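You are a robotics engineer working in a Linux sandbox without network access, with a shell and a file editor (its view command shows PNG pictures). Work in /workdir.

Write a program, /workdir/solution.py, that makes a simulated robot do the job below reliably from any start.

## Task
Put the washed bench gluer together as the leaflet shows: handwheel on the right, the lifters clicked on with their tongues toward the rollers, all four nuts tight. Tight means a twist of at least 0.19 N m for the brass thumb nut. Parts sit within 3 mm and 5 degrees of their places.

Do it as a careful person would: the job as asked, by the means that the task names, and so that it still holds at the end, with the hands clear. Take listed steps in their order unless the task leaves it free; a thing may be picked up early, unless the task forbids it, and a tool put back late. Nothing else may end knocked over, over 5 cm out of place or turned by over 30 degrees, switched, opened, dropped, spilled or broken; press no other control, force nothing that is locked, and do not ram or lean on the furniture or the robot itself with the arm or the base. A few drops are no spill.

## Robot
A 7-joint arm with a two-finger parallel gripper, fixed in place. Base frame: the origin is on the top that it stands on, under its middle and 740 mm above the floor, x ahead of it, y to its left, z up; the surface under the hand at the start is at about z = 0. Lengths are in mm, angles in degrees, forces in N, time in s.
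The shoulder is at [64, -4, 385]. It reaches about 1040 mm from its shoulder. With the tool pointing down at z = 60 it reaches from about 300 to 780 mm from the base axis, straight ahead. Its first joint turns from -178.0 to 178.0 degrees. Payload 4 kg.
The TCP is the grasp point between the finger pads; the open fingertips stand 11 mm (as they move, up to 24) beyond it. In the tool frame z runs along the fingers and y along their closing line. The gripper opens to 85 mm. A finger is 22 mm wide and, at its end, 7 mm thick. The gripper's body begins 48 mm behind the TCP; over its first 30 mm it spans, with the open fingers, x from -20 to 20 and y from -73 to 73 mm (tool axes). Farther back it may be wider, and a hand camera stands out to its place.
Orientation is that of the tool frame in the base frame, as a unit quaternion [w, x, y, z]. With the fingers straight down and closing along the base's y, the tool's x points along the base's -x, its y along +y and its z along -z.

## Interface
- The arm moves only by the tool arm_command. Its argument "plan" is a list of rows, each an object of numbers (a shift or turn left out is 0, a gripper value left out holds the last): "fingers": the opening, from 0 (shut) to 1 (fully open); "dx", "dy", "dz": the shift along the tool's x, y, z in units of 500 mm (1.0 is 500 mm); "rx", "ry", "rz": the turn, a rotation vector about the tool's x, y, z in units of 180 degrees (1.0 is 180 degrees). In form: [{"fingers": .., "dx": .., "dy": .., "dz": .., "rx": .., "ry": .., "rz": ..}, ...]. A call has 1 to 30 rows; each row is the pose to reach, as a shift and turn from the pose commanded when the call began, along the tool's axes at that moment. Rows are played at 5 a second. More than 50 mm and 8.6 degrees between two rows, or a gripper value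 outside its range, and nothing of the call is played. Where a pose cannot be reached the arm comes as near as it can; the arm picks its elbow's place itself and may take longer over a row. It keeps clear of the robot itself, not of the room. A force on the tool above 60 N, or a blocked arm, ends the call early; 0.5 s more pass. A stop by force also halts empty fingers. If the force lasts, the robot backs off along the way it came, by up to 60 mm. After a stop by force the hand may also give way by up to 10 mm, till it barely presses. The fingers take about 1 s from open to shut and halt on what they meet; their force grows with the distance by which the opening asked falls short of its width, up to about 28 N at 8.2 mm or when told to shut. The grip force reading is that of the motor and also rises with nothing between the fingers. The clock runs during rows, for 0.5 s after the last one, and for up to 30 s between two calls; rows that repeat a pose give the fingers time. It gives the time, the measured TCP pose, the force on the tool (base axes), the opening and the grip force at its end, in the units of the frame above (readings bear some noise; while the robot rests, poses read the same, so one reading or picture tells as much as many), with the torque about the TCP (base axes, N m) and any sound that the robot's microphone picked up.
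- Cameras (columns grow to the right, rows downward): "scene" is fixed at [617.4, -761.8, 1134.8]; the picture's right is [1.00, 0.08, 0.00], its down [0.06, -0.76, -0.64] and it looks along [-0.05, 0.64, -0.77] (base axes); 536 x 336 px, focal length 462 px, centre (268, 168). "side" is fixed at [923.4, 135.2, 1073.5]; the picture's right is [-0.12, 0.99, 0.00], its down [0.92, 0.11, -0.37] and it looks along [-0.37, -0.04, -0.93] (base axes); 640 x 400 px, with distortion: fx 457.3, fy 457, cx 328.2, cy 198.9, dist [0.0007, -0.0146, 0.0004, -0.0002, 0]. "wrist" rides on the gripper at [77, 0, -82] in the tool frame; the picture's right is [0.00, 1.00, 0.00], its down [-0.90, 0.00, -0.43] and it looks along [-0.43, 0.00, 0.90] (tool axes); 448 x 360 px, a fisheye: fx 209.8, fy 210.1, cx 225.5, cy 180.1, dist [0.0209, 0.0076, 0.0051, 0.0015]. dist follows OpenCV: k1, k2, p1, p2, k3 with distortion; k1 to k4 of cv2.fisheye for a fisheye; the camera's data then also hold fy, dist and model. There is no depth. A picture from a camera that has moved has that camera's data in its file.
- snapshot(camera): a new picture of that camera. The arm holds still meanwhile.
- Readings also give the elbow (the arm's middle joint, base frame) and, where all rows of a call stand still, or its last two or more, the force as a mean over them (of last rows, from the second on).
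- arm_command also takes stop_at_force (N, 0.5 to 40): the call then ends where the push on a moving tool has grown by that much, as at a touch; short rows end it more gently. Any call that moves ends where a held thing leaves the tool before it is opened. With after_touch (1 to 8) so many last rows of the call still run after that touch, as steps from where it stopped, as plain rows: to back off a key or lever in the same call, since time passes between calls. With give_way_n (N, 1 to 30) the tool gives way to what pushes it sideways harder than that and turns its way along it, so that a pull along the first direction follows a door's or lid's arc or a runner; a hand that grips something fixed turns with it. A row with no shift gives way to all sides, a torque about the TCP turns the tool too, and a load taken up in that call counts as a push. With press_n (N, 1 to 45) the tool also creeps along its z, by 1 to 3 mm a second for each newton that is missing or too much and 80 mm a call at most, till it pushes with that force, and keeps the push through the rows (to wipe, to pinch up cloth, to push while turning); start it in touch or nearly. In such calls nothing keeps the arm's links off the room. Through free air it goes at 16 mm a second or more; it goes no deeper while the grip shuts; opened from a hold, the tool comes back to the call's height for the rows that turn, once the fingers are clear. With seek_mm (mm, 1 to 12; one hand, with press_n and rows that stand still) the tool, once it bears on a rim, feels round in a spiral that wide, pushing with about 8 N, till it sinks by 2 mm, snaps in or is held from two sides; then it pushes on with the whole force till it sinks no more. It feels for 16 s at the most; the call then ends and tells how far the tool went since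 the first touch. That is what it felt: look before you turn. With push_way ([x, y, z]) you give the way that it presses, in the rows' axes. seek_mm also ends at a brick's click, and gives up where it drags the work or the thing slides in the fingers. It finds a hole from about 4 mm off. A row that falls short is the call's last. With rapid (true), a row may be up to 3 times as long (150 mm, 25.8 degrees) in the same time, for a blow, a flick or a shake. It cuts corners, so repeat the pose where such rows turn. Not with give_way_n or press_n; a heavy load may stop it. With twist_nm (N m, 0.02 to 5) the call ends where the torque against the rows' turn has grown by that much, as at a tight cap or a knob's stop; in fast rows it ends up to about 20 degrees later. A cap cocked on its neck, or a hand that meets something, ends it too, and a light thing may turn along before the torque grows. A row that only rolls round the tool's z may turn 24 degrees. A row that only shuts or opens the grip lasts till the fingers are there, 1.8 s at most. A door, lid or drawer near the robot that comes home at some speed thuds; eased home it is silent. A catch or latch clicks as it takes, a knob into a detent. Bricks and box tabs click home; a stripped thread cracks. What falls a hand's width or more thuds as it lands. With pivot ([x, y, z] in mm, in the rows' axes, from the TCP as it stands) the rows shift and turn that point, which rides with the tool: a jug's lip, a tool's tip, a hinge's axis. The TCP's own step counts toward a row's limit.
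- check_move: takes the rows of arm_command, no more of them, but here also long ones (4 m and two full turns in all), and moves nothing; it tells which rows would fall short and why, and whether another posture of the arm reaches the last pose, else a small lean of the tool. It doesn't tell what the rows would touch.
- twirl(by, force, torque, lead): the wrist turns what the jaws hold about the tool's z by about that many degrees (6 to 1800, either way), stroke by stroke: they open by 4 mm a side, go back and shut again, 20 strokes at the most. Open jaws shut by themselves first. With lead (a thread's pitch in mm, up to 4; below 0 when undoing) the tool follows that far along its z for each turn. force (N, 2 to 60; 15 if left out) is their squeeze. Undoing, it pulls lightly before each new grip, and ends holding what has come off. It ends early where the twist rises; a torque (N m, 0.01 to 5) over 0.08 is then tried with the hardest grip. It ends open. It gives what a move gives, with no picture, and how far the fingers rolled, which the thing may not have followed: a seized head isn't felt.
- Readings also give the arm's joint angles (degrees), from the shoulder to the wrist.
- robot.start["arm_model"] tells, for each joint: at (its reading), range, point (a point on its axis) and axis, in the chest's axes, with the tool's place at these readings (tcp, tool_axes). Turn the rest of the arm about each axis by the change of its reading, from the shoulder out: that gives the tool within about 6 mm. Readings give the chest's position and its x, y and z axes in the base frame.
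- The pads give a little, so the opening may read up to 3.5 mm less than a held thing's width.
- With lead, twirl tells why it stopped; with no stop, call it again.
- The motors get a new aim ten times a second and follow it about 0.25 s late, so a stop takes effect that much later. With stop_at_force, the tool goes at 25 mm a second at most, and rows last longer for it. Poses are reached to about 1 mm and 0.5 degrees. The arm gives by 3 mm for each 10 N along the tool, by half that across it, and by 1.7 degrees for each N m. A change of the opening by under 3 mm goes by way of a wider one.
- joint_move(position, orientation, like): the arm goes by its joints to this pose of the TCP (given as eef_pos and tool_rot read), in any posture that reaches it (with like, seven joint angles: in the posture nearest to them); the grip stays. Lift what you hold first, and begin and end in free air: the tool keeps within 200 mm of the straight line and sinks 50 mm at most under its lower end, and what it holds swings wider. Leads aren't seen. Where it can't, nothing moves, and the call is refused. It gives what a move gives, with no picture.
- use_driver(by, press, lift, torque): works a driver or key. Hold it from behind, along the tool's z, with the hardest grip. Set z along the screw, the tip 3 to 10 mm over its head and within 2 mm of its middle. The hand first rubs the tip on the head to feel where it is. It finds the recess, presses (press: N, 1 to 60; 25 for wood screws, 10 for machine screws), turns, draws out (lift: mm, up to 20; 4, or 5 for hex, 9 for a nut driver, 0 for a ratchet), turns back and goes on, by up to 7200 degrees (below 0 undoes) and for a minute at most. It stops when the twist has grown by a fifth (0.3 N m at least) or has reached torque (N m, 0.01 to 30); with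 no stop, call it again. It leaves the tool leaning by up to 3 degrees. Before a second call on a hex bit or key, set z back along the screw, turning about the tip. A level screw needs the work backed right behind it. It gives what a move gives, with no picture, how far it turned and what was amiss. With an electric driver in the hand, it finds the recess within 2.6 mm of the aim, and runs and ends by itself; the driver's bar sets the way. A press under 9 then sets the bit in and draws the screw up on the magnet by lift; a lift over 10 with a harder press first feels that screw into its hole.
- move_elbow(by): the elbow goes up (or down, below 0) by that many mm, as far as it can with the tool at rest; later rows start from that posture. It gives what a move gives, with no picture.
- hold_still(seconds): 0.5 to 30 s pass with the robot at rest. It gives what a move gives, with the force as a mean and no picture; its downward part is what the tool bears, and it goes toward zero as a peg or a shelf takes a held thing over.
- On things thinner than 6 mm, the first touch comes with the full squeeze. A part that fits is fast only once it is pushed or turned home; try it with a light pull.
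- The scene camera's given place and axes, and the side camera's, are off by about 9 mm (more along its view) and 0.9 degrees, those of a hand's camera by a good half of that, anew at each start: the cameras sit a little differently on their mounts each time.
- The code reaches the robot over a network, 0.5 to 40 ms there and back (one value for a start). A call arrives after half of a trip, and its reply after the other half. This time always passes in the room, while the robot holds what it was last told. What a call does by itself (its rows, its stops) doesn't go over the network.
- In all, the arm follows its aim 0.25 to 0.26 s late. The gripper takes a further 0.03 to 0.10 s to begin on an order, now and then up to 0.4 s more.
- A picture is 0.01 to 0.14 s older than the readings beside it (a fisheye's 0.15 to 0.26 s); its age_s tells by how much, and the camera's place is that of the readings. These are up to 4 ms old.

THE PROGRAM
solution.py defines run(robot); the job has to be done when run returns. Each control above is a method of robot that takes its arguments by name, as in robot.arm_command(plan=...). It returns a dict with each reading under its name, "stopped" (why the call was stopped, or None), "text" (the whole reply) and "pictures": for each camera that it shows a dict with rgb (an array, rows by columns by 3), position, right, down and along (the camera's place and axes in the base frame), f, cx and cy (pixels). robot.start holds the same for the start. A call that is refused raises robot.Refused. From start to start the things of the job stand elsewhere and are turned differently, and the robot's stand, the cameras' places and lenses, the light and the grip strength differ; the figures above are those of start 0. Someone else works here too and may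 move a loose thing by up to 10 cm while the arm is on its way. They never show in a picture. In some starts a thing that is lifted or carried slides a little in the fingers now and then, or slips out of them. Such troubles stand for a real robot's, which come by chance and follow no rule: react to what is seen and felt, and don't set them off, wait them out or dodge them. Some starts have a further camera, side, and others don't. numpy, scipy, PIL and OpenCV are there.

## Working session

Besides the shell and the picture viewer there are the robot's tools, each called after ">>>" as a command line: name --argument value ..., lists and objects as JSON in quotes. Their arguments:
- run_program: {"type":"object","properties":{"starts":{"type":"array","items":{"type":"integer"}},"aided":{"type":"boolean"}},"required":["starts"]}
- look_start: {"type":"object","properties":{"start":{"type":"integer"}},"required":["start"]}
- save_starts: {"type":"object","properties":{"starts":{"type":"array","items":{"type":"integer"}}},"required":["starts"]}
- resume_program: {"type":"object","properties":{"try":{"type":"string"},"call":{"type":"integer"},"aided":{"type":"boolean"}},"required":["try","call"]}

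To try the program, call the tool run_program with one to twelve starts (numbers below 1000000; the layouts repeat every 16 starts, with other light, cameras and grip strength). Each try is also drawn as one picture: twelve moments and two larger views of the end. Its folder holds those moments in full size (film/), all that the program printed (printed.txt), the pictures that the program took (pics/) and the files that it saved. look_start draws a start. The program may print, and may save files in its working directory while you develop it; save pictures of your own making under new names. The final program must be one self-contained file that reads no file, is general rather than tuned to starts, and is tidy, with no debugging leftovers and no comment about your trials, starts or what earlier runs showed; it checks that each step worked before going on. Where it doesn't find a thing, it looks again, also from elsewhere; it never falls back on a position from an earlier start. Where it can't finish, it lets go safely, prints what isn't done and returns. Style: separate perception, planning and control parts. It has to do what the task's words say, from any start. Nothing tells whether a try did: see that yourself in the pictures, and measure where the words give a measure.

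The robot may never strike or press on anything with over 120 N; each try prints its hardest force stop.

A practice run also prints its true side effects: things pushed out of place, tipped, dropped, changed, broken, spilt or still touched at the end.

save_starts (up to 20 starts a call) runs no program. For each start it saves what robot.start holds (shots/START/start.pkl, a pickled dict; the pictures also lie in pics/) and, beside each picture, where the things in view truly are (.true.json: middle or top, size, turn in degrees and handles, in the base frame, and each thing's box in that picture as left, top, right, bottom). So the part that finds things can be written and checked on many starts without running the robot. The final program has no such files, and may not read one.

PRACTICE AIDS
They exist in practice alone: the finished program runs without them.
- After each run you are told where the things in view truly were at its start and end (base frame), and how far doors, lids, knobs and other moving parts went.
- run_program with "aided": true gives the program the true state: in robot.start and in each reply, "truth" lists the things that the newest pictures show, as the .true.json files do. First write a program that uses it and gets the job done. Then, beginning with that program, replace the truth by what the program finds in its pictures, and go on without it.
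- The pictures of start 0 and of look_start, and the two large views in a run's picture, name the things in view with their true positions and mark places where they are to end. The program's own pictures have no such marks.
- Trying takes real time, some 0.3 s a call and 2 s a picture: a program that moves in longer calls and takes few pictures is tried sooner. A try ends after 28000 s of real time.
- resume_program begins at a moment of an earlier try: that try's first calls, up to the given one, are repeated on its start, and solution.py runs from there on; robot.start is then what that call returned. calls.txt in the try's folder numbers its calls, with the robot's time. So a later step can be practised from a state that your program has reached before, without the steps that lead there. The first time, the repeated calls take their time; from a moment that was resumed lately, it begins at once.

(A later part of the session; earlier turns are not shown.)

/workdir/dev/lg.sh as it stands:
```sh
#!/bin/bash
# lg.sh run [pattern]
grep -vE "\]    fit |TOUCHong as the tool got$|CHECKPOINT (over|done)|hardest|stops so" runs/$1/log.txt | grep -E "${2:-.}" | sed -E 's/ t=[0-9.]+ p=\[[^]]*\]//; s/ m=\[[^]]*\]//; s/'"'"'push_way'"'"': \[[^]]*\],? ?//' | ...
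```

>>> run_program --starts '[35,37,30,23,25,29]'

```text
start 35: the program ran to its end; ended at 256 s after 160 calls; force stops 0; side effects: none; picture: runs/033_start35/film.png
truly, at the start (base frame, mm): glue trough middle [702.0, -228.0, 14.0], turned 142.0 degrees; brass glue roller middle [655.0, -328.0, 25.0], turned 55.0 degrees; rubber feed roller middle [618.0, -390.0, 24.0], turned 55.0 degrees; blue bearing block middle [374.0, -191.0, 17.0], turned 65.0 degrees; black top strap middle [293.0, -47.0, 6.0], turned 162.0 degrees; blue bearing block middle [382.0, 44.0, 17.0], turned 149.0 degrees; black top strap middle [181.0, 201.0, 6.0], turned -73.0 degrees; feed table middle [327.0, 205.0, 10.0], turned -31.0 degrees; brass thumb nut middle [490.0, -11.0, 6.0], turned -52.0 degrees; brass thumb nut middle [465.0, 50.0, 6.0], turned -75.0 degrees; brass thumb nut middle [413.0, 153.0, 6.0], turned 138.0 degrees; brass thumb nut middle [248.0, 120.0, 6.0], turned -97.0 degrees; white sheet lifter middle [614.0, -25.0, 12.0], turned -129.0 degrees; white sheet lifter middle [591.0, -86.0, 12.0], turned -147.0 degrees; white sheet lifter middle [540.0, 34.0, 12.0], turned -5.0 degrees; leaflet middle [310.0, -388.0, 133.0], turned 147.0 degrees
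truly, at the end (base frame, mm): glue trough middle [731.0, -144.0, 14.0], turned 139.0 degrees; brass glue roller middle [655.0, -328.0, 25.0], turned 55.0 degrees; rubber feed roller middle [618.0, -390.0, 24.0], turned 55.0 degrees; blue bearing block middle [374.0, -191.0, 17.0], turned 65.0 degrees; black top strap middle [293.0, -47.0, 6.0], turned 162.0 degrees; blue bearing block middle [382.0, 44.0, 17.0], turned 149.0 degrees; black top strap middle [181.0, 201.0, 6.0], turned -73.0 degrees; feed table middle [327.0, 205.0, 10.0], turned -31.0 degrees; brass thumb nut middle [490.0, -11.0, 6.0], turned -52.0 degrees; brass thumb nut middle [465.0, 50.0, 6.0], turned -75.0 degrees; brass thumb nut middle [413.0, 153.0, 6.0], turned 138.0 degrees; brass thumb nut middle [248.0, 120.0, 6.0], turned -97.0 degrees; white sheet lifter middle [614.0, -25.0, 12.0], turned -129.0 degrees; white sheet lifter middle [591.0, -86.0, 12.0], turned -147.0 degrees; white sheet lifter middle [540.0, 34.0, 12.0], turned -5.0 degrees; feed table rest middle [202.0, -25.0, 6.0], turned 135.0 degrees
RuntimeError("gave up: ('TROUBLE', Trouble('the glue trough is no longer where it was'))") real 281 calls 160

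start 37: the program ran to its end; ended at 2287 s after 977 calls; force stops 0; side effects: none; picture: runs/033_start37/film.png
truly, at the start (base frame, mm): glue trough middle [322.0, -159.0, 14.0], turned -103.0 degrees; brass glue roller middle [321.0, 41.0, 25.0], turned -18.0 degrees; rubber feed roller middle [251.0, 58.0, 24.0], turned -18.0 degrees; blue bearing block middle [475.0, -25.0, 17.0], turned 114.0 degrees; black top strap middle [677.0, 354.0, 6.0], turned 42.0 degrees; blue bearing block middle [861.0, 463.0, 17.0], turned -130.0 degrees; black top strap middle [514.0, 351.0, 6.0], turned -116.0 degrees; feed table middle [708.0, 327.0, 22.0], turned -133.0 degrees; brass thumb nut middle [745.0, 175.0, 6.0], turned -66.0 degrees; brass thumb nut middle [767.0, 292.0, 6.0], turned 43.0 degrees; brass thumb nut middle [644.0, 306.0, 6.0], turned -166.0 degrees; brass thumb nut middle [778.0, 347.0, 6.0], turned 169.0 degrees; white sheet lifter middle [501.0, 51.0, 12.0], turned 168.0 degrees; white sheet lifter middle [656.0, 93.0, 12.0], turned 140.0 degrees; white sheet lifter middle [569.0, 118.0, 12.0], turned -17.0 degrees; leaflet middle [341.0, 437.0, 133.0], turned 43.0 degrees
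truly, at the end (base frame, mm): glue trough middle [492.0, 194.0, 24.0], turned -135.0 degrees; brass glue roller middle [496.0, 199.0, 48.0], turned -45.0 degrees; rubber feed roller middle [491.0, 194.0, 81.0], turned -45.0 degrees; blue bearing block middle [436.0, 139.0, 69.0], turned 44.0 degrees; black top strap middle [547.0, 250.0, 92.0], turned 45.0 degrees; blue bearing block middle [547.0, 249.0, 69.0], turned -136.0 degrees; black top strap middle [436.0, 139.0, 92.0], turned -136.0 degrees; feed table middle [523.0, 163.0, 73.0], turned 45.0 degrees; brass thumb nut middle [565.0, 231.0, 104.0], turned 135.0 degrees; brass thumb nut middle [528.0, 268.0, 104.0], turned 135.0 degrees; brass thumb nut middle [418.0, 158.0, 104.0], turned 110.0 degrees; brass thumb nut middle [455.0, 121.0, 104.0], turned -53.0 degrees; white sheet lifter middle [437.0, 189.0, 60.0], turned 45.0 degrees; white sheet lifter middle [497.0, 249.0, 60.0], turned 45.0 degrees; white sheet lifter middle [467.0, 219.0, 60.0], turned 45.0 degrees; leaflet middle [341.0, 437.0, 133.0], turned 43.0 degrees
ok [] real 1694 calls 977

start 30: the program ran to its end; ended at 2287 s after 973 calls; force stops 0; side effects: none; picture: runs/033_start30/film.png
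truly, at the start (base frame, mm): glue trough middle [499.0, -740.0, 14.0], turned 80.0 degrees; brass glue roller middle [291.0, -685.0, 25.0], turned 21.0 degrees; rubber feed roller middle [226.0, -717.0, 24.0], turned 21.0 degrees; blue bearing block middle [409.0, -73.0, 17.0], turned -139.0 degrees; black top strap middle [302.0, 35.0, 6.0], turned 154.0 degrees; blue bearing block middle [383.0, -266.0, 17.0], turned -94.0 degrees; black top strap middle [444.0, 53.0, 6.0], turned -29.0 degrees; feed table middle [263.0, -155.0, 22.0], turned 72.0 degrees; brass thumb nut middle [353.0, -189.0, 6.0], turned -110.0 degrees; brass thumb nut middle [486.0, -291.0, 6.0], turned -159.0 degrees; brass thumb nut middle [412.0, -208.0, 6.0], turned 143.0 degrees; brass thumb nut middle [507.0, -181.0, 6.0], turned 16.0 degrees; white sheet lifter middle [397.0, -615.0, 12.0], turned -145.0 degrees; white sheet lifter middle [465.0, -459.0, 12.0], turned -115.0 degrees; white sheet lifter middle [516.0, -377.0, 12.0], turned 130.0 degrees; feed table rest middle [264.0, -155.0, 6.0], turned 72.0 degrees
truly, at the end (base frame, mm): glue trough middle [311.0, -415.0, 24.0], turned 90.0 degrees; brass glue roller middle [310.0, -410.0, 48.0], turned 0.0 degrees; rubber feed roller middle [310.0, -415.0, 81.0], turned 180.0 degrees; blue bearing block middle [310.0, -337.0, 69.0], turned 89.0 degrees; black top strap middle [311.0, -494.0, 92.0], turned -90.0 degrees; blue bearing block middle [310.0, -494.0, 69.0], turned -90.0 degrees; black top strap middle [310.0, -337.0, 92.0], turned -91.0 degrees; feed table middle [355.0, -415.0, 73.0], turned 90.0 degrees; brass thumb nut middle [336.0, -337.0, 104.0], turned 168.0 degrees; brass thumb nut middle [284.0, -493.0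, 104.0], turned 95.0 degrees; brass thumb nut middle [284.0, -337.0, 104.0], turned 100.0 degrees; brass thumb nut middle [336.0, -493.0, 104.0], turned -62.0 degrees; white sheet lifter middle [275.0, -457.0, 60.0], turned 91.0 degrees; white sheet lifter middle [275.0, -415.0, 60.0], turned 90.0 degrees; white sheet lifter middle [275.0, -373.0, 60.0], turned 90.0 degrees; leaflet middle [15.0, -426.0, 133.0], turned 92.0 degrees
ok ['a feed roller does not look in place'] real 1692 calls 973

start 23: the program ran to its end; ended at 2189 s after 993 calls; force stops 0; side effects: none; picture: runs/033_start23/film.png
truly, at the start (base frame, mm): glue trough middle [491.0, -48.0, 14.0], turned -10.0 degrees; brass glue roller middle [312.0, -7.0, 25.0], turned -22.0 degrees; rubber feed roller middle [243.0, 15.0, 24.0], turned -22.0 degrees; blue bearing block middle [575.0, 64.0, 17.0], turned -138.0 degrees; black top strap middle [688.0, 94.0, 6.0], turned 120.0 degrees; blue bearing block middle [781.0, 470.0, 17.0], turned 40.0 degrees; black top strap middle [604.0, 307.0, 6.0], turned 6.0 degrees; feed table middle [544.0, 406.0, 22.0], turned 47.0 degrees; brass thumb nut middle [705.0, 268.0, 6.0], turned 140.0 degrees; brass thumb nut middle [713.0, 335.0, 6.0], turned 24.0 degrees; brass thumb nut middle [765.0, 314.0, 6.0], turned 67.0 degrees; brass thumb nut middle [849.0, 299.0, 6.0], turned 71.0 degrees; white sheet lifter middle [585.0, -10.0, 12.0], turned -123.0 degrees; white sheet lifter middle [586.0, 134.0, 12.0], turned 151.0 degrees; white sheet lifter middle [644.0, 249.0, 12.0], turned 145.0 degrees; roller rest middle [277.0, 1.0, 14.0], turned 68.0 degrees
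truly, at the end (base frame, mm): glue trough middle [492.0, 195.0, 24.0], turned 45.0 degrees; brass glue roller middle [496.0, 199.0, 48.0], turned -45.0 degrees; rubber feed roller middle [490.0, 193.0, 81.0], turned 134.0 degrees; blue bearing block middle [435.0, 139.0, 69.0], turned -135.0 degrees; black top strap middle [547.0, 250.0, 92.0], turned -136.0 degrees; blue bearing block middle [547.0, 249.0, 69.0], turned 45.0 degrees; black top strap middle [436.0, 139.0, 92.0], turned -135.0 degrees; feed table middle [522.0, 163.0, 73.0], turned 45.0 degrees; brass thumb nut middle [418.0, 158.0, 104.0], turned -86.0 degrees; brass thumb nut middle [565.0, 231.0, 104.0], turned 156.0 degrees; brass thumb nut middle [528.0, 268.0, 104.0], turned -124.0 degrees; brass thumb nut middle [455.0, 121.0, 104.0], turned 11.0 degrees; white sheet lifter middle [497.0, 249.0, 60.0], turned 45.0 degrees; white sheet lifter middle [467.0, 219.0, 60.0], turned 45.0 degrees; white sheet lifter middle [437.0, 189.0, 60.0], turned 45.0 degrees; feed table rest middle [545.0, 405.0, 6.0], turned 47.0 degrees
ok [] real 1620 calls 993

start 25: the program ran to its end; ended at 2134 s after 969 calls; force stops 0; side effects: none; picture: runs/033_start25/film.png
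truly, at the start (base frame, mm): glue trough middle [629.0, 456.0, 14.0], turned -29.0 degrees; brass glue roller middle [665.0, 309.0, 25.0], turned 122.0 degrees; rubber feed roller middle [708.0, 251.0, 24.0], turned 122.0 degrees; blue bearing block middle [-2.0, 497.0, 17.0], turned -94.0 degrees; black top strap middle [284.0, 169.0, 6.0], turned -173.0 degrees; blue bearing block middle [152.0, 526.0, 17.0], turned -139.0 degrees; black top strap middle [287.0, 516.0, 6.0], turned -151.0 degrees; feed table middle [5.0, 364.0, 10.0], turned 9.0 degrees; brass thumb nut middle [264.0, 293.0, 6.0], turned -127.0 degrees; brass thumb nut middle [204.0, 317.0, 6.0], turned -137.0 degrees; brass thumb nut middle [241.0, 441.0, 6.0], turned 152.0 degrees; brass thumb nut middle [-24.0, 454.0, 6.0], turned 35.0 degrees; white sheet lifter middle [457.0, 497.0, 12.0], turned 32.0 degrees; white sheet lifter middle [469.0, 432.0, 12.0], turned -103.0 degrees; white sheet lifter middle [381.0, 437.0, 12.0], turned 19.0 degrees; leaflet middle [537.0, 58.0, 133.0], turned 177.0 degrees
truly, at the end (base frame, mm): glue trough middle [415.0, 311.0, 24.0], turned 180.0 degrees; brass glue roller middle [409.0, 310.0, 48.0], turned 90.0 degrees; rubber feed roller middle [415.0, 311.0, 81.0], turned 90.0 degrees; blue bearing block middle [336.0, 311.0, 69.0], turned 0.0 degrees; black top strap middle [494.0, 311.0, 92.0], turned -180.0 degrees; blue bearing block middle [494.0, 311.0, 69.0], turned 180.0 degrees; black top strap middle [336.0, 310.0, 92.0], turned -180.0 degrees; feed table middle [416.0, 355.0, 73.0], turned -180.0 degrees; brass thumb nut middle [493.0, 284.0, 104.0], turned -32.0 degrees; brass thumb nut middle [337.0, 336.0, 104.0], turned 120.0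 degrees; brass thumb nut middle [337.0, 284.0, 104.0], turned 109.0 degrees; brass thumb nut middle [493.0, 336.0, 104.0], turned -120.0 degrees; white sheet lifter middle [373.0, 276.0, 60.0], turned -180.0 degrees; white sheet lifter middle [415.0, 276.0, 60.0], turned 180.0 degrees; white sheet lifter middle [457.0, 276.0, 60.0], turned -180.0 degrees; leaflet middle [537.0, 58.0, 133.0], turned 177.0 degrees
ok [] real 1610 calls 969

start 29: the program ran to its end; ended at 643 s after 419 calls; force stops 0; side effects: none; picture: runs/033_start29/film.png
truly, at the start (base frame, mm): glue trough middle [619.0, 486.0, 14.0], turned 15.0 degrees; brass glue roller middle [705.0, 314.0, 25.0], turned 94.0 degrees; rubber feed roller middle [715.0, 243.0, 24.0], turned 94.0 degrees; blue bearing block middle [514.0, 207.0, 17.0], turned -36.0 degrees; black top strap middle [123.0, 487.0, 6.0], turned 72.0 degrees; blue bearing block middle [-26.0, 484.0, 17.0], turned 143.0 degrees; black top strap middle [115.0, 359.0, 6.0], turned 65.0 degrees; feed table middle [94.0, 325.0, 18.0], turned 9.0 degrees; brass thumb nut middle [239.0, 285.0, 6.0], turned -20.0 degrees; brass thumb nut middle [232.0, 357.0, 6.0], turned 74.0 degrees; brass thumb nut middle [191.0, 425.0, 6.0], turned 152.0 degrees; brass thumb nut middle [-4.0, 396.0, 6.0], turned -43.0 degrees; white sheet lifter middle [472.0, 492.0, 12.0], turned -108.0 degrees; white sheet lifter middle [484.0, 430.0, 12.0], turned -147.0 degrees; white sheet lifter middle [337.0, 453.0, 12.0], turned -80.0 degrees; feed table rest middle [160.0, 225.0, 6.0], turned -180.0 degrees
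truly, at the end (base frame, mm): glue trough middle [415.0, 310.0, 24.0], turned -180.0 degrees; brass glue roller middle [410.0, 310.0, 48.0], turned 90.0 degrees; rubber feed roller middle [715.0, 242.0, 24.0], turned 94.0 degrees; blue bearing block middle [514.0, 207.0, 17.0], turned -36.0 degrees; black top strap middle [123.0, 487.0, 6.0], turned 72.0 degrees; blue bearing block middle [-26.0, 484.0, 17.0], turned 143.0 degrees; black top strap middle [115.0, 359.0, 6.0], turned 65.0 degrees; feed table middle [18.0, 270.0, 10.0], turned 8.0 degrees; brass thumb nut middle [239.0, 285.0, 6.0], turned -20.0 degrees; brass thumb nut middle [232.0, 357.0, 6.0], turned 74.0 degrees; brass thumb nut middle [191.0, 425.0, 6.0], turned 152.0 degrees; brass thumb nut middle [-4.0, 396.0, 6.0], turned -43.0 degrees; white sheet lifter middle [373.0, 275.0, 60.0], turned -179.0 degrees; white sheet lifter middle [415.0, 276.0, 60.0], turned 180.0 degrees; white sheet lifter middle [457.0, 276.0, 60.0], turned -180.0 degrees; leaflet middle [475.0, 24.0, 133.0], turned -175.0 degrees
RuntimeError("gave up: ('TROUBLE', Trouble('the fingers cannot get at the feed table'))") real 604 calls 419
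```

```bash
cd /workdir; dev/lg.sh 033_start35 . 190 | grep -v "elbow [0-9]" | head -30; echo; dev/lg.sh 033_start29 . 190 | grep -v "elbow [0-9]" | tail -42 | head -24; grep -h "TROUBLE\|leant\|final" runs/033_start{37,30,23,25}/log.txt | cut -c1-150 | grep -v "final.* 0\.[6-9]"
```

```text
[73] frame [ 442.  -144.9    0. ] 135.23 mount [ 2.61 -0.22  0.38] [ 1.15 -0.18  0.33]
[73] [('leaflet', 0.61), ('table', 0.85), ('roller', 0.77), ('roller', 0.68), ('trough', 0.79), ('rest', 0.88), ('rest', 0.8), ('block', 0.94), ('block', 0.92), ('lifter', 0.84), ('lifter', 
[74] CHECKPOINT survey
[88] hover glue trough [ 702.29 -227.86   13.94] moved 0.66 0.23 score 0.9
[94] grip 0.1 2.0 off [-0.79 -0.75  0.36] force 30.7
[100] TROUBLE the fingers missed the glue trough
[104] hover glue trough [ 728.08 -152.52   32.9 ] moved 4.35 1.87 score 0.52
[110] grip 0.0 28.0 off [ 0.02 -0.57 -0.17] force 30.8
[116] TROUBLE the fingers missed the glue trough
[124] TROUBLE the fingers cannot get at the glue trough
[128] TROUBLE the fingers cannot get at the glue trough
[156] TROUBLE the glue trough is no longer where it was
Traceback (most recent call last):
  File "solution.py", line 2196, in place
    goal = self.fetch(seat)
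  File "solution.py", line 2079, in fetch
    hold, goal = self.hand.approach(cover or thing, lambda t: self.planner.to_bench(t, None if cover else seat))
                 ~~~~~~~~~~~~~~~~~~^^^^^^^^^^^^^^^^^^^^^^^^^^^^^^^^^^^^^^^^^^^^^^^^^^^^^^^^^^^^^^^^^^^^^^^^^^^^^
  File "solution.py", line 1922, in approach
    raise Trouble(f"the {thing.kind.name} is no longer where it was")
<run_path>.Trouble: the glue trough is no longer where it was
During handling of the above exception, another exception occurred:
Traceback (most recent call last):
  File "solution.py", line 2337, in run
    try: end = main(r) or end
               ~~~~^^^
  File "solution.py", line 2384, in run
    job.fit(seat)
    ~~~~~~~^^^^^^
  File "solution.py", line 2214, in fit

[238] seek [ 0.19 -0.14  0.33]
[244] confirm 0.91 rise 0.83 0.77
[258] hover sheet lifter [471.87 491.69  12.01] moved 0.76 0.36 score 0.93
[262] grip 13.9 14.0 off [ 0.01 -0.21  0.84] force 29.1
[265] held 0.89 w 13.9 force [-0.4  0.1  0.1]
[275] held 0.83 w 13.9 force [-0.3  0.1  1.1]
[280] down [0.02 0.13 0.4 ] ['snap']
   [281] arm_comm 3 {} f=[-0.5, 0.0, -0.6] w=19.3 q7=52 heard: pop
[286] confirm 0.92 rise 2.22 1.41
[305] hover feed table [ 93.8  325.38  17.56] moved 7.95 6.78 score 0.8
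[310] hover feed table [ 93.95 325.4   17.58] moved 0.16 0.09 score 0.86
[316] grip 0.0 6.5 off [ 0.18 -0.72 -0.11] force 20.6
[323] TROUBLE the fingers missed the feed table
[327] TROUBLE the fingers cannot get at the feed table
[342] hover feed table [ 18.61 269.87   9.34] moved 0.31 0.18 score 0.83
[346] TROUBLE the fingers cannot get at the feed table
[350] TROUBLE the fingers cannot get at the feed table
[354] TROUBLE the fingers cannot get at the feed table
Traceback (most recent call last):
  File "solution.py", line 2196, in place
    goal = self.fetch(seat)
  File "solution.py", line 2082, in fetch
    raise Trouble(f"the fingers cannot get at the {(cover or thing).kind.name}")
<run_path>.Trouble: the fingers cannot get at the feed table
[270] TROUBLE the fingers missed the sheet lifter
[365] TROUBLE the arm stopped on its way: stopped in row 10: the held thing left the tool; the commanded pose is now the measured one
[972] final top strap 0.54 2.0
[89] TROUBLE the glue trough is not in the fingers as it was taken
[578] TROUBLE the thumb nut is not in the fingers as it was taken
```

View /workdir/runs/033_start29/film.png

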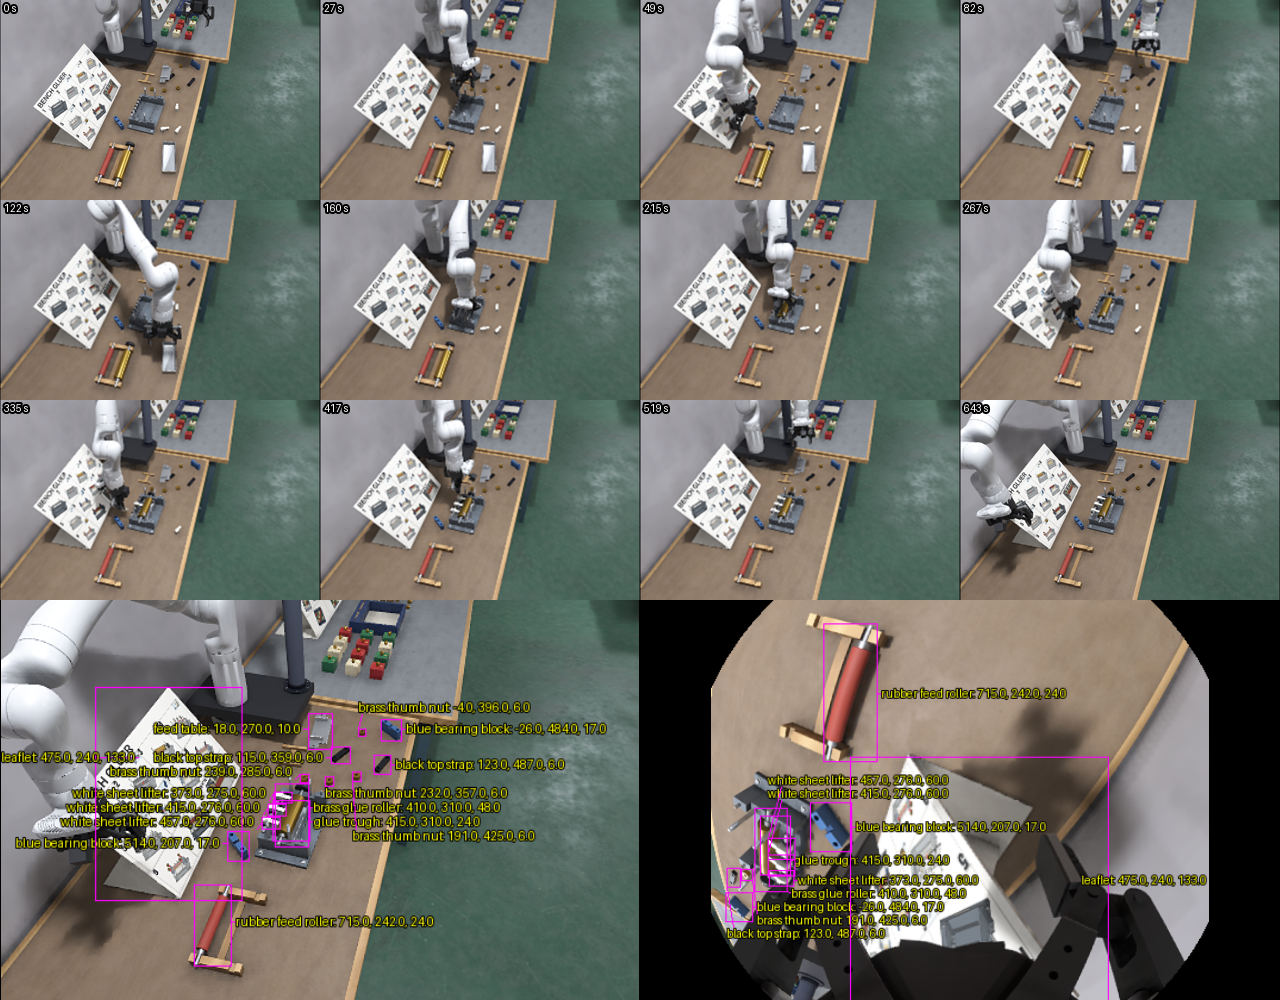

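```bash
cd /workdir && ls && wc -l src/*.py && cat build.sh && cat src/a_head.py src/b_shape.py src/c_parts.py
```

```text
build.sh
dev
pics
runs
shots
solution.py
src
src_033
start0
v
    85 src/a_head.py
   133 src/b_shape.py
   225 src/c_parts.py
   244 src/d_percep.py
   245 src/e_find.py
   104 src/e_search.py
    66 src/f_scene.py
   183 src/g_plan.py
   285 src/h_grasp.py
   165 src/i_control.py
   149 src/j_eyes.py
   376 src/k_job.py
  2260 total
#!/bin/bash
# build.sh [dev files...]
cd /workdir; cat src/*.py "$@" > solution.py; python -c "import ast;ast.parse(open('solution.py').read())" && wc -l solution.py
"""Puts the bench gluer together: trough, glue roller, lifters, feed table, blocks, feed roller, straps, nuts.

Lengths are in mm.  A pose is a 4 x 4 matrix.  The file has four parts: models, perception, planning, control.
"""
import contextlib
import functools
import itertools
import re

import cv2
import numpy as np
from scipy.ndimage import gaussian_filter
from scipy.optimize import least_squares
from scipy.spatial import ConvexHull, cKDTree
from scipy.spatial.transform import Rotation

X, Y, Z = np.eye(3)


def unit(v):
    v = np.asarray(v, float)
    return v / (np.linalg.norm(v, axis=-1, keepdims=True) + 1e-12)


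def turn(rotvec):
    return cv2.Rodrigues(np.asarray(rotvec, float))[0]


def turn_about(axis, degrees):
    return turn(np.asarray(axis, float) * np.radians(degrees))


def rotvec_of(R):
    return Rotation.from_matrix(R).as_rotvec()


def pose(p=(0, 0, 0), R=None):
    T = np.eye(4)
    T[:3, 3] = p
    if R is not None:
        T[:3, :3] = R
    return T


def flat_pose(x, y, z=0.0, yaw=0.0):
    return pose((x, y, z), turn_about(Z, yaw))


def inverse(T):
    return pose(-T[:3, :3].T @ T[:3, 3], T[:3, :3].T)


def apply(T, P):
    return np.asarray(P, float) @ T[:3, :3].T + T[:3, 3]


def shifted(T, d):
    return pose(T[:3, 3] + d, T[:3, :3])


def yaw_of(T):
    return np.degrees(np.arctan2(T[1, 0], T[0, 0]))


def angle_between(A, B):
    return np.degrees(np.linalg.norm(rotvec_of(A[:3, :3].T @ B[:3, :3])))


def distance(A, B):
    return np.linalg.norm(A[:3, 3] - B[:3, 3])


def degrees_apart(u, v):
    return np.degrees(np.arccos(np.clip(u @ v, -1, 1)))


def between(A, B, t):
    """The pose a share t of the way from A to B."""
    R = A[:3, :3] @ turn(t * rotvec_of(A[:3, :3].T @ B[:3, :3]))
    return pose((1 - t) * A[:3, 3] + t * B[:3, 3], R)


def ramp(x, low, high):
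    return np.clip((x - low) / (high - low), 0, 1)


# ====================================================================== models

class Box:
    """A convex solid with eight corners, indexed by their side in x, y and z."""

    def __init__(self, xs, ys, zs, paint="grey", corners=None):
        self.paint = paint
        c = np.array(list(itertools.product(sorted(xs), sorted(ys), sorted(zs))), float)
        self.corners = c if corners is None else corners(c)
        grid = self.corners.reshape(2, 2, 2, 3)
        self.faces = [np.moveaxis(grid, a, 0)[s] for a in range(3) for s in (0, 1)]
        middle = self.corners.mean(0)
        normals = unit([np.cross(f[1, 1] - f[0, 0], f[1, 0] - f[0, 1]) for f in self.faces])
        centres = np.array([f.mean((0, 1)) for f in self.faces])
        self.normals = normals * np.sign(((centres - middle) * normals).sum(1))[:, None]
        self.offsets = (centres * self.normals).sum(1)
        self.wire = np.vstack([self.corners] + [P for P, _ in self.edges(25.0)])

    def edges(self, step):
        grid = self.corners.reshape(2, 2, 2, 3)
        for axis in range(3):
            first, last = np.moveaxis(grid, axis, 0).reshape(2, 4, 3)
            for a, b in zip(first, last):
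                n = int(np.linalg.norm(b - a) / step + 0.37)
                if n:
                    yield a + (np.arange(n)[:, None] + 0.5) / n * (b - a), np.tile(unit(b - a), (n, 1))

    def skin(self, step):
        for f, normal in zip(self.faces, self.normals):
            n, m = (max(1, int(np.linalg.norm(e - f[0, 0]) / step + 0.6)) for e in (f[1, 0], f[0, 1]))
            u, v = (g.reshape(-1, 1) for g in np.meshgrid((np.arange(n) + 0.5) / n, (np.arange(m) + 0.5) / m))
            P = (1 - u) * ((1 - v) * f[0, 0] + v * f[0, 1]) + u * ((1 - v) * f[1, 0] + v * f[1, 1])
            yield P, np.tile(normal, (len(P), 1))


class Rod:
    """A cylinder along one of the model's axes."""

    def __init__(self, axis, through, span, radius, paint="steel"):
        self.paint, self.radius = paint, radius
        self.axis, self.u, self.v = np.roll(np.eye(3), -axis, 0)
        base = np.insert(np.array(through, float), axis, 0.0)
        self.ends = np.array([base + s * self.axis for s in sorted(span)])
        ring = self.ring(12)
        self.normals = np.vstack([ring, -self.axis, self.axis])
        self.offsets = np.r_[ring @ base + 0.966 * radius, -min(span), max(span)]
        self.corners = self.wire = np.vstack([e + radius * ring for e in self.ends])

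    def ring(self, n):
        a = np.arange(n)[:, None] * 2 * np.pi / n
        return np.cos(a) * self.u + np.sin(a) * self.v

    def stations(self, step):
        n = max(1, int(np.linalg.norm(self.ends[1] - self.ends[0]) / step + 0.37))
        return self.ends[0] + (np.arange(n)[:, None] + 0.5) / n * (self.ends[1] - self.ends[0])

    def edges(self, step):
        ring = self.ring(max(12, int(2 * np.pi * self.radius / step + 0.37)))
        for end in self.ends:
            yield end + self.radius * ring, np.cross(self.axis, ring)

    def outline(self, eye, step):
        """The two lines along which the mantle is seen edge-on from eye."""
        off = eye - self.ends[0]
        off = off - (off @ self.axis) * self.axis
        c = min(self.radius / (np.linalg.norm(off) + 1e-9), 0.99)
        toward = unit(off)
        P = self.stations(step)
        for side in (1, -1):
            n = c * toward + side * np.sqrt(1 - c * c) * np.cross(self.axis, toward)
            yield P + self.radius * n, np.tile(self.axis, (len(P), 1))

    def skin(self, step):
        ring = self.ring(max(8, int(2 * np.pi * self.radius / step)))
        for p in self.stations(step):
            yield p + self.radius * ring, ring
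        for end, sign in zip(self.ends, (-1, 1)):
            yield end + 0.7 * self.radius * ring, np.tile(sign * self.axis, (len(ring), 1))


class Shape:
    """A rigid thing: convex solids, and upright bores as (x, y, z of both mouths, radius)."""

    def __init__(self, solids, bores=(), step=3.0):
        self.solids, self.bores, self.step = solids, bores, step
        width = max(len(s.offsets) for s in solids)
        pick = [np.minimum(np.arange(width), len(s.offsets) - 1) for s in solids]
        self.normals = np.array([s.normals[i] for s, i in zip(solids, pick)])
        self.offsets = np.array([s.offsets[i] for s, i in zip(solids, pick)])
        self.corners = np.vstack([s.corners for s in solids])
        self.low, self.high = self.corners.min(0), self.corners.max(0)
        self.radius = np.linalg.norm(self.corners, axis=1).max()
        P, T = (np.vstack(a) for a in zip(*[e for s in solids for e in s.edges(step)]))
        keep = self.on_crease(P, T)
        mouths = [e for x, y, zs, r in bores for e in Rod(2, (x, y), zs, r).edges(step)]
        self.points = np.vstack([P[keep]] + [e[0] for e in mouths])
        self.tangents = np.vstack([T[keep]] + [e[1] for e in mouths])
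        skins = [(P, N, [s.paint] * len(P)) for s in solids for P, N in s.skin(1.5 * step)]
        P, N, paint = (np.concatenate(a) for a in zip(*skins))
        keep = self.clearance(P + 0.3 * N) > 0.1
        for x, y, _, r in bores:
            keep &= np.hypot(P[:, 0] - x, P[:, 1] - y) > r + 1.0
        self.skin, self.skin_normals, self.paint = P[keep], N[keep], paint[keep]
        self.hull = np.vstack([self.skin, self.points, self.corners])

    def clearance(self, P):
        """A lower bound of each point's distance from the shape; below 0 inside it."""
        P = np.asarray(P, float)
        d = (P @ self.normals.reshape(-1, 3).T).reshape(len(P), *self.offsets.shape) - self.offsets
        return np.max([d.max(2).min(1)] + [r - np.hypot(P[:, 0] - x, P[:, 1] - y) for x, y, _, r in self.bores], 0)

    def on_crease(self, P, T):
        """Tells true edges from seams where solids meet flush or lie inside each other."""
        u = unit(np.cross(T, np.eye(3)[np.abs(T).argmin(1)]))
        v = np.cross(T, u)
        angles = (np.arange(8) + 0.5) * np.pi / 4
        inside = sum(self.clearance(P + 0.25 * (np.cos(a) * u + np.sin(a) * v)) < 0 for a in angles)
        return (inside != 4) & (inside < 8)

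    def edges(self, eye):
        lines = [e for s in self.solids if isinstance(s, Rod) for e in s.outline(eye, self.step)]
        return np.vstack([self.points] + [e[0] for e in lines]), np.vstack([self.tangents] + [e[1] for e in lines])

    def hides(self, eye, P, grow=-0.15):
        """Which points lie behind or in the shape, seen from eye."""
        gap = self.offsets + grow - self.normals @ eye
        rate = ((P - eye) @ self.normals.reshape(-1, 3).T).reshape(len(P), *gap.shape)
        t = gap / np.where(np.abs(rate) < 1e-9, 1e-9, rate)
        enter = np.where(rate <= -1e-9, t, 0.0).max(2)
        leave = np.where(rate > -1e-9, t, 1.0).min(2)
        return (np.maximum(enter, 0.0) < np.minimum(leave, 1.0)).any(1)


def frame_shape():
    """Origin on the bench under the rollers' axis; x to the right, y to the back."""
    solids = [Box((-107, 107), (-73.2, 57.3), (0, 10.4)), Box((-75, 75), (41, 49), (42.5, 57.8))]
    for k in (1, -1):
        wall = (70 * k, 85.8 * k)
        solids += [Box(wall, (-40.2, 53.8), (10.4, 43)), Box(wall, (-40.2, -5.5), (43, 52)),
                   Box(wall, (5.5, 53.8), (43, 52)), Box(wall, (-71.8, -40.2), (10.4, 63)),
                   Rod(2, (78 * k, -56), (63, 72), 2.9), Box((-60, 60), (29.3 * k, 32.2 * k), (10.4, 16.5))]
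        solids += [Rod(2, (78 * k, y), (52, 115), 3.8) for y in (-26, 26)]
        solids += [Box((x + 7.9 * k, x + 11.4 * k), (38.3, 51.5), (43, 62)) for x in (-42, 0, 42)]
    return Shape(solids, step=3.5)


def leaflet_shape():
    def sheet(foot):
        return Box((-215, 215), (0, 1), (0, 265), "paper",
                   lambda c: c + np.where(c[:, 2:] > 0, 55, foot) * Y)
    return Shape([sheet(-96), sheet(96)], step=9.0)


def trough_shape():
    def draft(c):
        return c * np.where(c[:, 2:] < 3, (0.985, 0.964, 1), 1)
    walls = [Box((-68.5, 68.5), (28 * k, 26.4 * k), (2, 28), corners=draft) for k in (1, -1)]
    ends = [Box((68.5 * k, 66.9 * k), (-26.4, 26.4), (2, 28), corners=draft) for k in (1, -1)]
    shape = Shape([Box((-68.5, 68.5), (-28, 28), (0, 2), corners=draft)] + walls + ends)
    straight = (np.abs(shape.points[:, :2]) < (62, 22)).any(1)
    shape.points, shape.tangents = shape.points[straight], shape.tangents[straight]
    return shape


def roller_shape(radius, collar, shaft, paint, wheel=()):
    return Shape([Rod(0, (0, 0), (-59.6, 59.6), radius, paint), Rod(0, (0, 0), (-68.4, 68.4), collar),
                  Rod(0, (0, 0), (-89.5, 89.5), shaft), *wheel])


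def lifter_shape():
    def taper(c):
        c[:, 2] = np.where(c[:, 1] < -20, np.where(c[:, 2] > 18, 18.8, 18.0), c[:, 2])
        return c
    legs = [Box((-7, 7), (4 * k, 10 * k), (0, 10.5), "white") for k in (1, -1)]
    return Shape([Box((-7, 7), (-10, 10), (10.5, 24), "white"), *legs,
                  Box((-5, 5), (-31, -10), (14, 21.3), "white", taper)], step=1.5)


def table_shape():
    fences = [Box((44.7 * k, 51.2 * k), (-16, 25.5), (5.3, 18.8)) for k in (1, -1)]
    plate = [Box((-86.8, 86.8), (-16, 14.8), (0, 5.3)), Box((-61.8, 61.8), (14.8, 38.8), (0, 5.3))]
    return Shape(plate + fences, [(x, 0, (0, 5.3), 3.4) for x in (-78, 78)])


def block_shape():
    halves = [Box((-7.9, 7.9), (4.2 * k, 34.8 * k), (25, 34), "blue") for k in (1, -1)]
    return Shape([Box((-7.9, 7.9), (-34.8, 34.8), (0, 25), "blue"), *halves],
                 [(0, y, (0, 34), 4.5) for y in (-26, 26)], 2.0)


def strap_shape():
    return Shape([Box((-7.9, 7.9), (-34.9, 34.9), (0, 11.9), "black")],
                 [(0, y, (0, 11.9), 4.5) for y in (-26, 26)], 2.0)


def nut_shape():
    return Shape([Rod(2, (0, 0), (0, 12), 12.1, "brass")], [(0, 0, (0, 12), 4.3)], 2.0)


def rest_shape(inner, outer, half, height, bar, bar_height):
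    cheeks = [Box((inner * k, outer * k), (-half, half), (0, height), "wood") for k in (1, -1)]
    return Shape(cheeks + [Box((-inner, inner), (-bar, bar), (0, bar_height), "wood")])


def fingertip(opening):
    """How far the fingertips stand beyond the TCP; they swing forward as they shut."""
    return np.sqrt(57.5 ** 2 - (opening / 2 - 5.5) ** 2) - 33.0


def hand_solids(opening):
    """The gripper and its camera in the tool frame."""
    tip, half = fingertip(opening), opening / 2
    solids = []
    for k in (1, -1):
        def link(thickness, near, far):
            def lean(c):
                back = c[:, 2] < tip - 60
                c[back, 1] = k * np.where(np.abs(c[back, 1]) > half + 10, far, 5)
                return c
            return Box((-thickness, thickness), (k * half, k * near), (-72, tip - 44), corners=lean)
        solids += [Box((-11, 11), (k * half, k * (half + 7.5)), (tip - 38, tip)),
                   Box((-7.5, 7.5), (k * (half + 7.5), k * (half + 14.5)), (tip - 44, tip - 6)),
                   Box((-15, 15), (k * half, k * (half + 17)), (tip - 46, tip - 38)),
                   link(19.5, half + 22, 34), link(14, half + 34, 66 + 0.07 * opening),
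                   Box((-19.5, 19.5), (0, k * (66 + 0.09 * opening)), (-100, -72))]
    return solids + [Box((-32, 32), (-30, 30), (-85, -50)), Box((-58, 40), (-44, 44), (-135, -80)),
                     Box((40, 103), (-17, 17), (-135, -84)), Box((-48, 48), (-48, 48), (-300, -135))]


@functools.lru_cache(maxsize=None)
def _hand_shape(opening):
    return Shape(hand_solids(opening), step=8.0)


def hand_shape(opening):
    return _hand_shape(int(round(opening)))


class Grip:
    """Two opposite faces to hold: the closing axis, the box between the faces, and how deep the pads must reach."""

    def __init__(self, axis, low, high, cost=0.0, shifts=(0,), least=6.0):
        self.axis, self.cost, self.shifts, self.least = np.eye(3)[axis], cost, shifts, least
        self.centre, self.half = np.add(low, high) / 2, np.subtract(high, low) / 2
        self.width = 2 * self.half[axis]


class Kind:
    """A sort of thing: its shape and paint, the turns that leave it the same, how it may lie and be held."""

    def __init__(self, name, shape, paint, count=1, twins=(), spin=None, heights=(0.0,), falls=(), grips=()):
        self.name, self.shape, self.paint, self.count = name, shape, paint, count
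        self.spin, self.heights, self.grips = spin, heights, grips
        self.middle = (shape.low + shape.high) / 2 if spin is None else (shape.low + shape.high) / 2 * Z
        self.twins = [np.eye(4)] + [self.turned(axis, 180) for axis in twins]
        self.turns_alike = spin is Z or any(axis is Z for axis in twins)
        self.lies = [pose((*-self.middle[:2], heights[0]))] + [self.lying(self.turned(*fall)) for fall in falls]
        self.distinct_lies = len(self.lies) - (spin is Z)  # a disc looks the same upside down

    def turned(self, axis, degrees):
        return pose(self.middle, turn_about(axis, degrees)) @ pose(-self.middle)

    def lying(self, T):
        """T, shifted so that the thing rests on the bench with its middle over the origin."""
        return shifted(T, (*-self.middle[:2], -apply(T, self.shape.corners)[:, 2].min()))


FRAME = Kind("frame", frame_shape(), "grey")
LEAFLET = Kind("leaflet", leaflet_shape(), "paper")
ROLLER_REST = Kind("roller rest", rest_shape(70, 86, 54, 28, 7, 10), "wood", twins=[Z])
TABLE_REST = Kind("feed table rest", rest_shape(30, 40, 38, 12, 7, 8), "wood", twins=[Z])
TROUGH = Kind("glue trough", trough_shape(), "grey", twins=[Z], falls=[(X, 90), (Y, 90), (X, 180)],
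              grips=[Grip(1, (-60, y - 1, 2.5), (60, y + 1, 28), 0, (0, -20, 20), 14) for y in (-27, 27)]
              + [Grip(0, (x - 1, -24, 2.5), (x + 1, 24, 28), 6, least=16) for x in (-67.4, 67.4)]
              + [Grip(axis, (-68, -28, 0), (68, 28, 28), axis ** 2, (0, -20, 20, -45, 45), 10) for axis in (1, 2)])
GLUE_ROLLER = Kind("glue roller", roller_shape(20, 8, 4.9, "brass", [Rod(0, (0, 0), (89, 101), 20.2, "black")]),
                   "brass", spin=X, heights=(25.0, 20.0),
                   grips=[Grip(1, (-55, -20, -12.5), (59, 20, 12.5), 0, (0, -12, 12), 18)])
LIFTER = Kind("sheet lifter", lifter_shape(), "white", 3, falls=[(Y, 90), (Y, -90), (Y, 180), (X, -90)],
              grips=[Grip(0, (-7, -10, 0), (7, 10, 24), 0, (0, -3, 3, -6, 6)), Grip(1, (-5, -31, 8), (5, 10, 24), 8, least=9),
                     Grip(2, (-7, -10, 0), (7, 10, 24), 2)])
TABLE = Kind("feed table", table_shape(), "grey", heights=(12.0, 0.0), falls=[(Y, 180)],
             grips=[Grip(1, (-28, -16, -8), (28, 38.8, 5.3), least=4), Grip(2, (-28, -16, 0), (28, 38.8, 5.3), 5, least=10)]
             + [Grip(0, (x - 3.25, -16, 4.3), (x + 3.25, 25.5, 18.8), 1, (0, -8, 8), 9) for x in (-47.95, 47.95)])
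BLOCK = Kind("bearing block", block_shape(), "blue", 2, twins=[Z], falls=[(Y, 90), (Y, 180), (X, 90)],
             grips=[Grip(0, (-7.9, -35, 0), (7.9, 35, 34), 0, (0, -18, 18), 11), Grip(1, (-8, -34.8, 0), (8, 34.8, 34), 3),
                    Grip(2, (-8, -35, 0), (8, 35, 34), 3)])
FEED_ROLLER = Kind("feed roller", roller_shape(12, 7, 4, "red"), "red", twins=[Z], spin=X, heights=(24.0, 12.0),
                   grips=[Grip(1, (-59, -12, -12), (59, 12, 12), 0, (0, -15, 15), 16)])
STRAP = Kind("top strap", strap_shape(), "black", 2, twins=[Z, X, Y], falls=[(Y, 90)],
             grips=[Grip(0, (-7.9, -35, 0), (7.9, 35, 11.9), 0, (0, -18, 18)), Grip(1, (-8, -34.9, 0), (8, 34.9, 11.9), 3),
                    Grip(2, (-7.9, -35, 0), (7.9, 35, 11.9), 3)])
NUT = Kind("thumb nut", nut_shape(), "brass", 4, spin=Z, falls=[(X, 90), (X, 180)],
           grips=[Grip(1, (-12, -12.1, 0), (12, 12.1, 12), 0, (0, -3.5, 3.5)), Grip(2, (-12, -12, 0), (12, 12, 12), 3, least=10)])
PARTS = (TROUGH, GLUE_ROLLER, LIFTER, TABLE, BLOCK, FEED_ROLLER, STRAP, NUT)
STAND = Kind("robot's stand", Shape([Box((-128, 128), (-128, 228), (0, 102)), Rod(2, (60, 0), (102, 440), 55)], step=9.0), "")
POST = Kind("robot's post", Shape([Rod(2, (0, 0), (102, 130), 45), Rod(2, (0, 0), (130, 900), 30)], step=9.0), "")


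class Seat:
    """A part's place on the frame.

    entry: how far above it the part first meets its guides; stop: how far above it the part comes to rest
    without being turned; lean: how far the tool may lean; asides: shifts to the right at which to feel for the way in.
    """

    def __init__(self, kind, place, entry, lean=0, stop=0.0, asides=(0.0,)):
        self.kind, self.place, self.entry, self.lean, self.stop, self.asides = kind, pose(place), entry, lean, stop, asides


SEATS = ([Seat(TROUGH, (0, 0, 10.4), 42, 25, asides=(0.0, 1.8, -1.8)), Seat(GLUE_ROLLER, (0, 0, 48), 9, 35)]
         + [Seat(LIFTER, (x, 45, 48), 14) for x in (0, -42, 42)] + [Seat(TABLE, (0, -56, 63), 9, 20)]
         + [Seat(BLOCK, (x, 0, 52), 63) for x in (-78, 78)] + [Seat(FEED_ROLLER, (0, 0, 81), 9, 35)]
         + [Seat(STRAP, (x, 0, 86), 29) for x in (-78, 78)]
         + [Seat(NUT, (x, y, 98), 17, stop=8.0) for x, y in ((-78, 26), (78, -26), (78, 26), (-78, -26))])
THREAD_PITCH, TIGHT_TWIST = 1.25, 0.19


class Thing:
    """One thing of a kind at a pose in the base frame, with how well a view bears it out."""

    def __init__(self, kind, T, score=1.0, view=None):
        self.kind, self.T, self.score, self.view = kind, T, score, view
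        self.shape, self.setbacks, self.missed_from = kind.shape, 0, []

    @property
    def trust(self):
        return self.score - 0.2 * self.setbacks

    @property
    def middle(self):
        return apply(self.T, self.kind.middle)


def gap(shape, T, thing, horizon):
    """The least distance between a shape at T and a thing, up to horizon."""
    into = inverse(thing.T) @ T
    if np.linalg.norm(into[:3, 3]) > shape.radius + thing.shape.radius + horizon:
        return horizon
    low, high = thing.shape.low - horizon, thing.shape.high + horizon
    corners = apply(into, shape.corners)
    if (corners.min(0) > high).any() or (corners.max(0) < low).any():
        return horizon
    P = apply(into, shape.hull)
    P = P[((P > low) & (P < high)).all(1)]
    if not len(P):
        return horizon
    Q = apply(inverse(into), thing.shape.hull)
    Q = Q[((Q > shape.low - horizon) & (Q < shape.high + horizon)).all(1)]
    return min(thing.shape.clearance(P).min(), shape.clearance(Q).min(initial=horizon))


def overlaps(thing, others):
    """Whether a good share of a thing would lie inside another one, or that one inside it."""
    def share(a, b):
        return np.mean(b.shape.clearance(apply(inverse(b.T) @ a.T, a.shape.skin)) < 1.0)
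    return any(max(share(thing, t), share(t, thing)) > 0.3 for t in others if gap(thing.shape, thing.T, t, 1) < 0)
```

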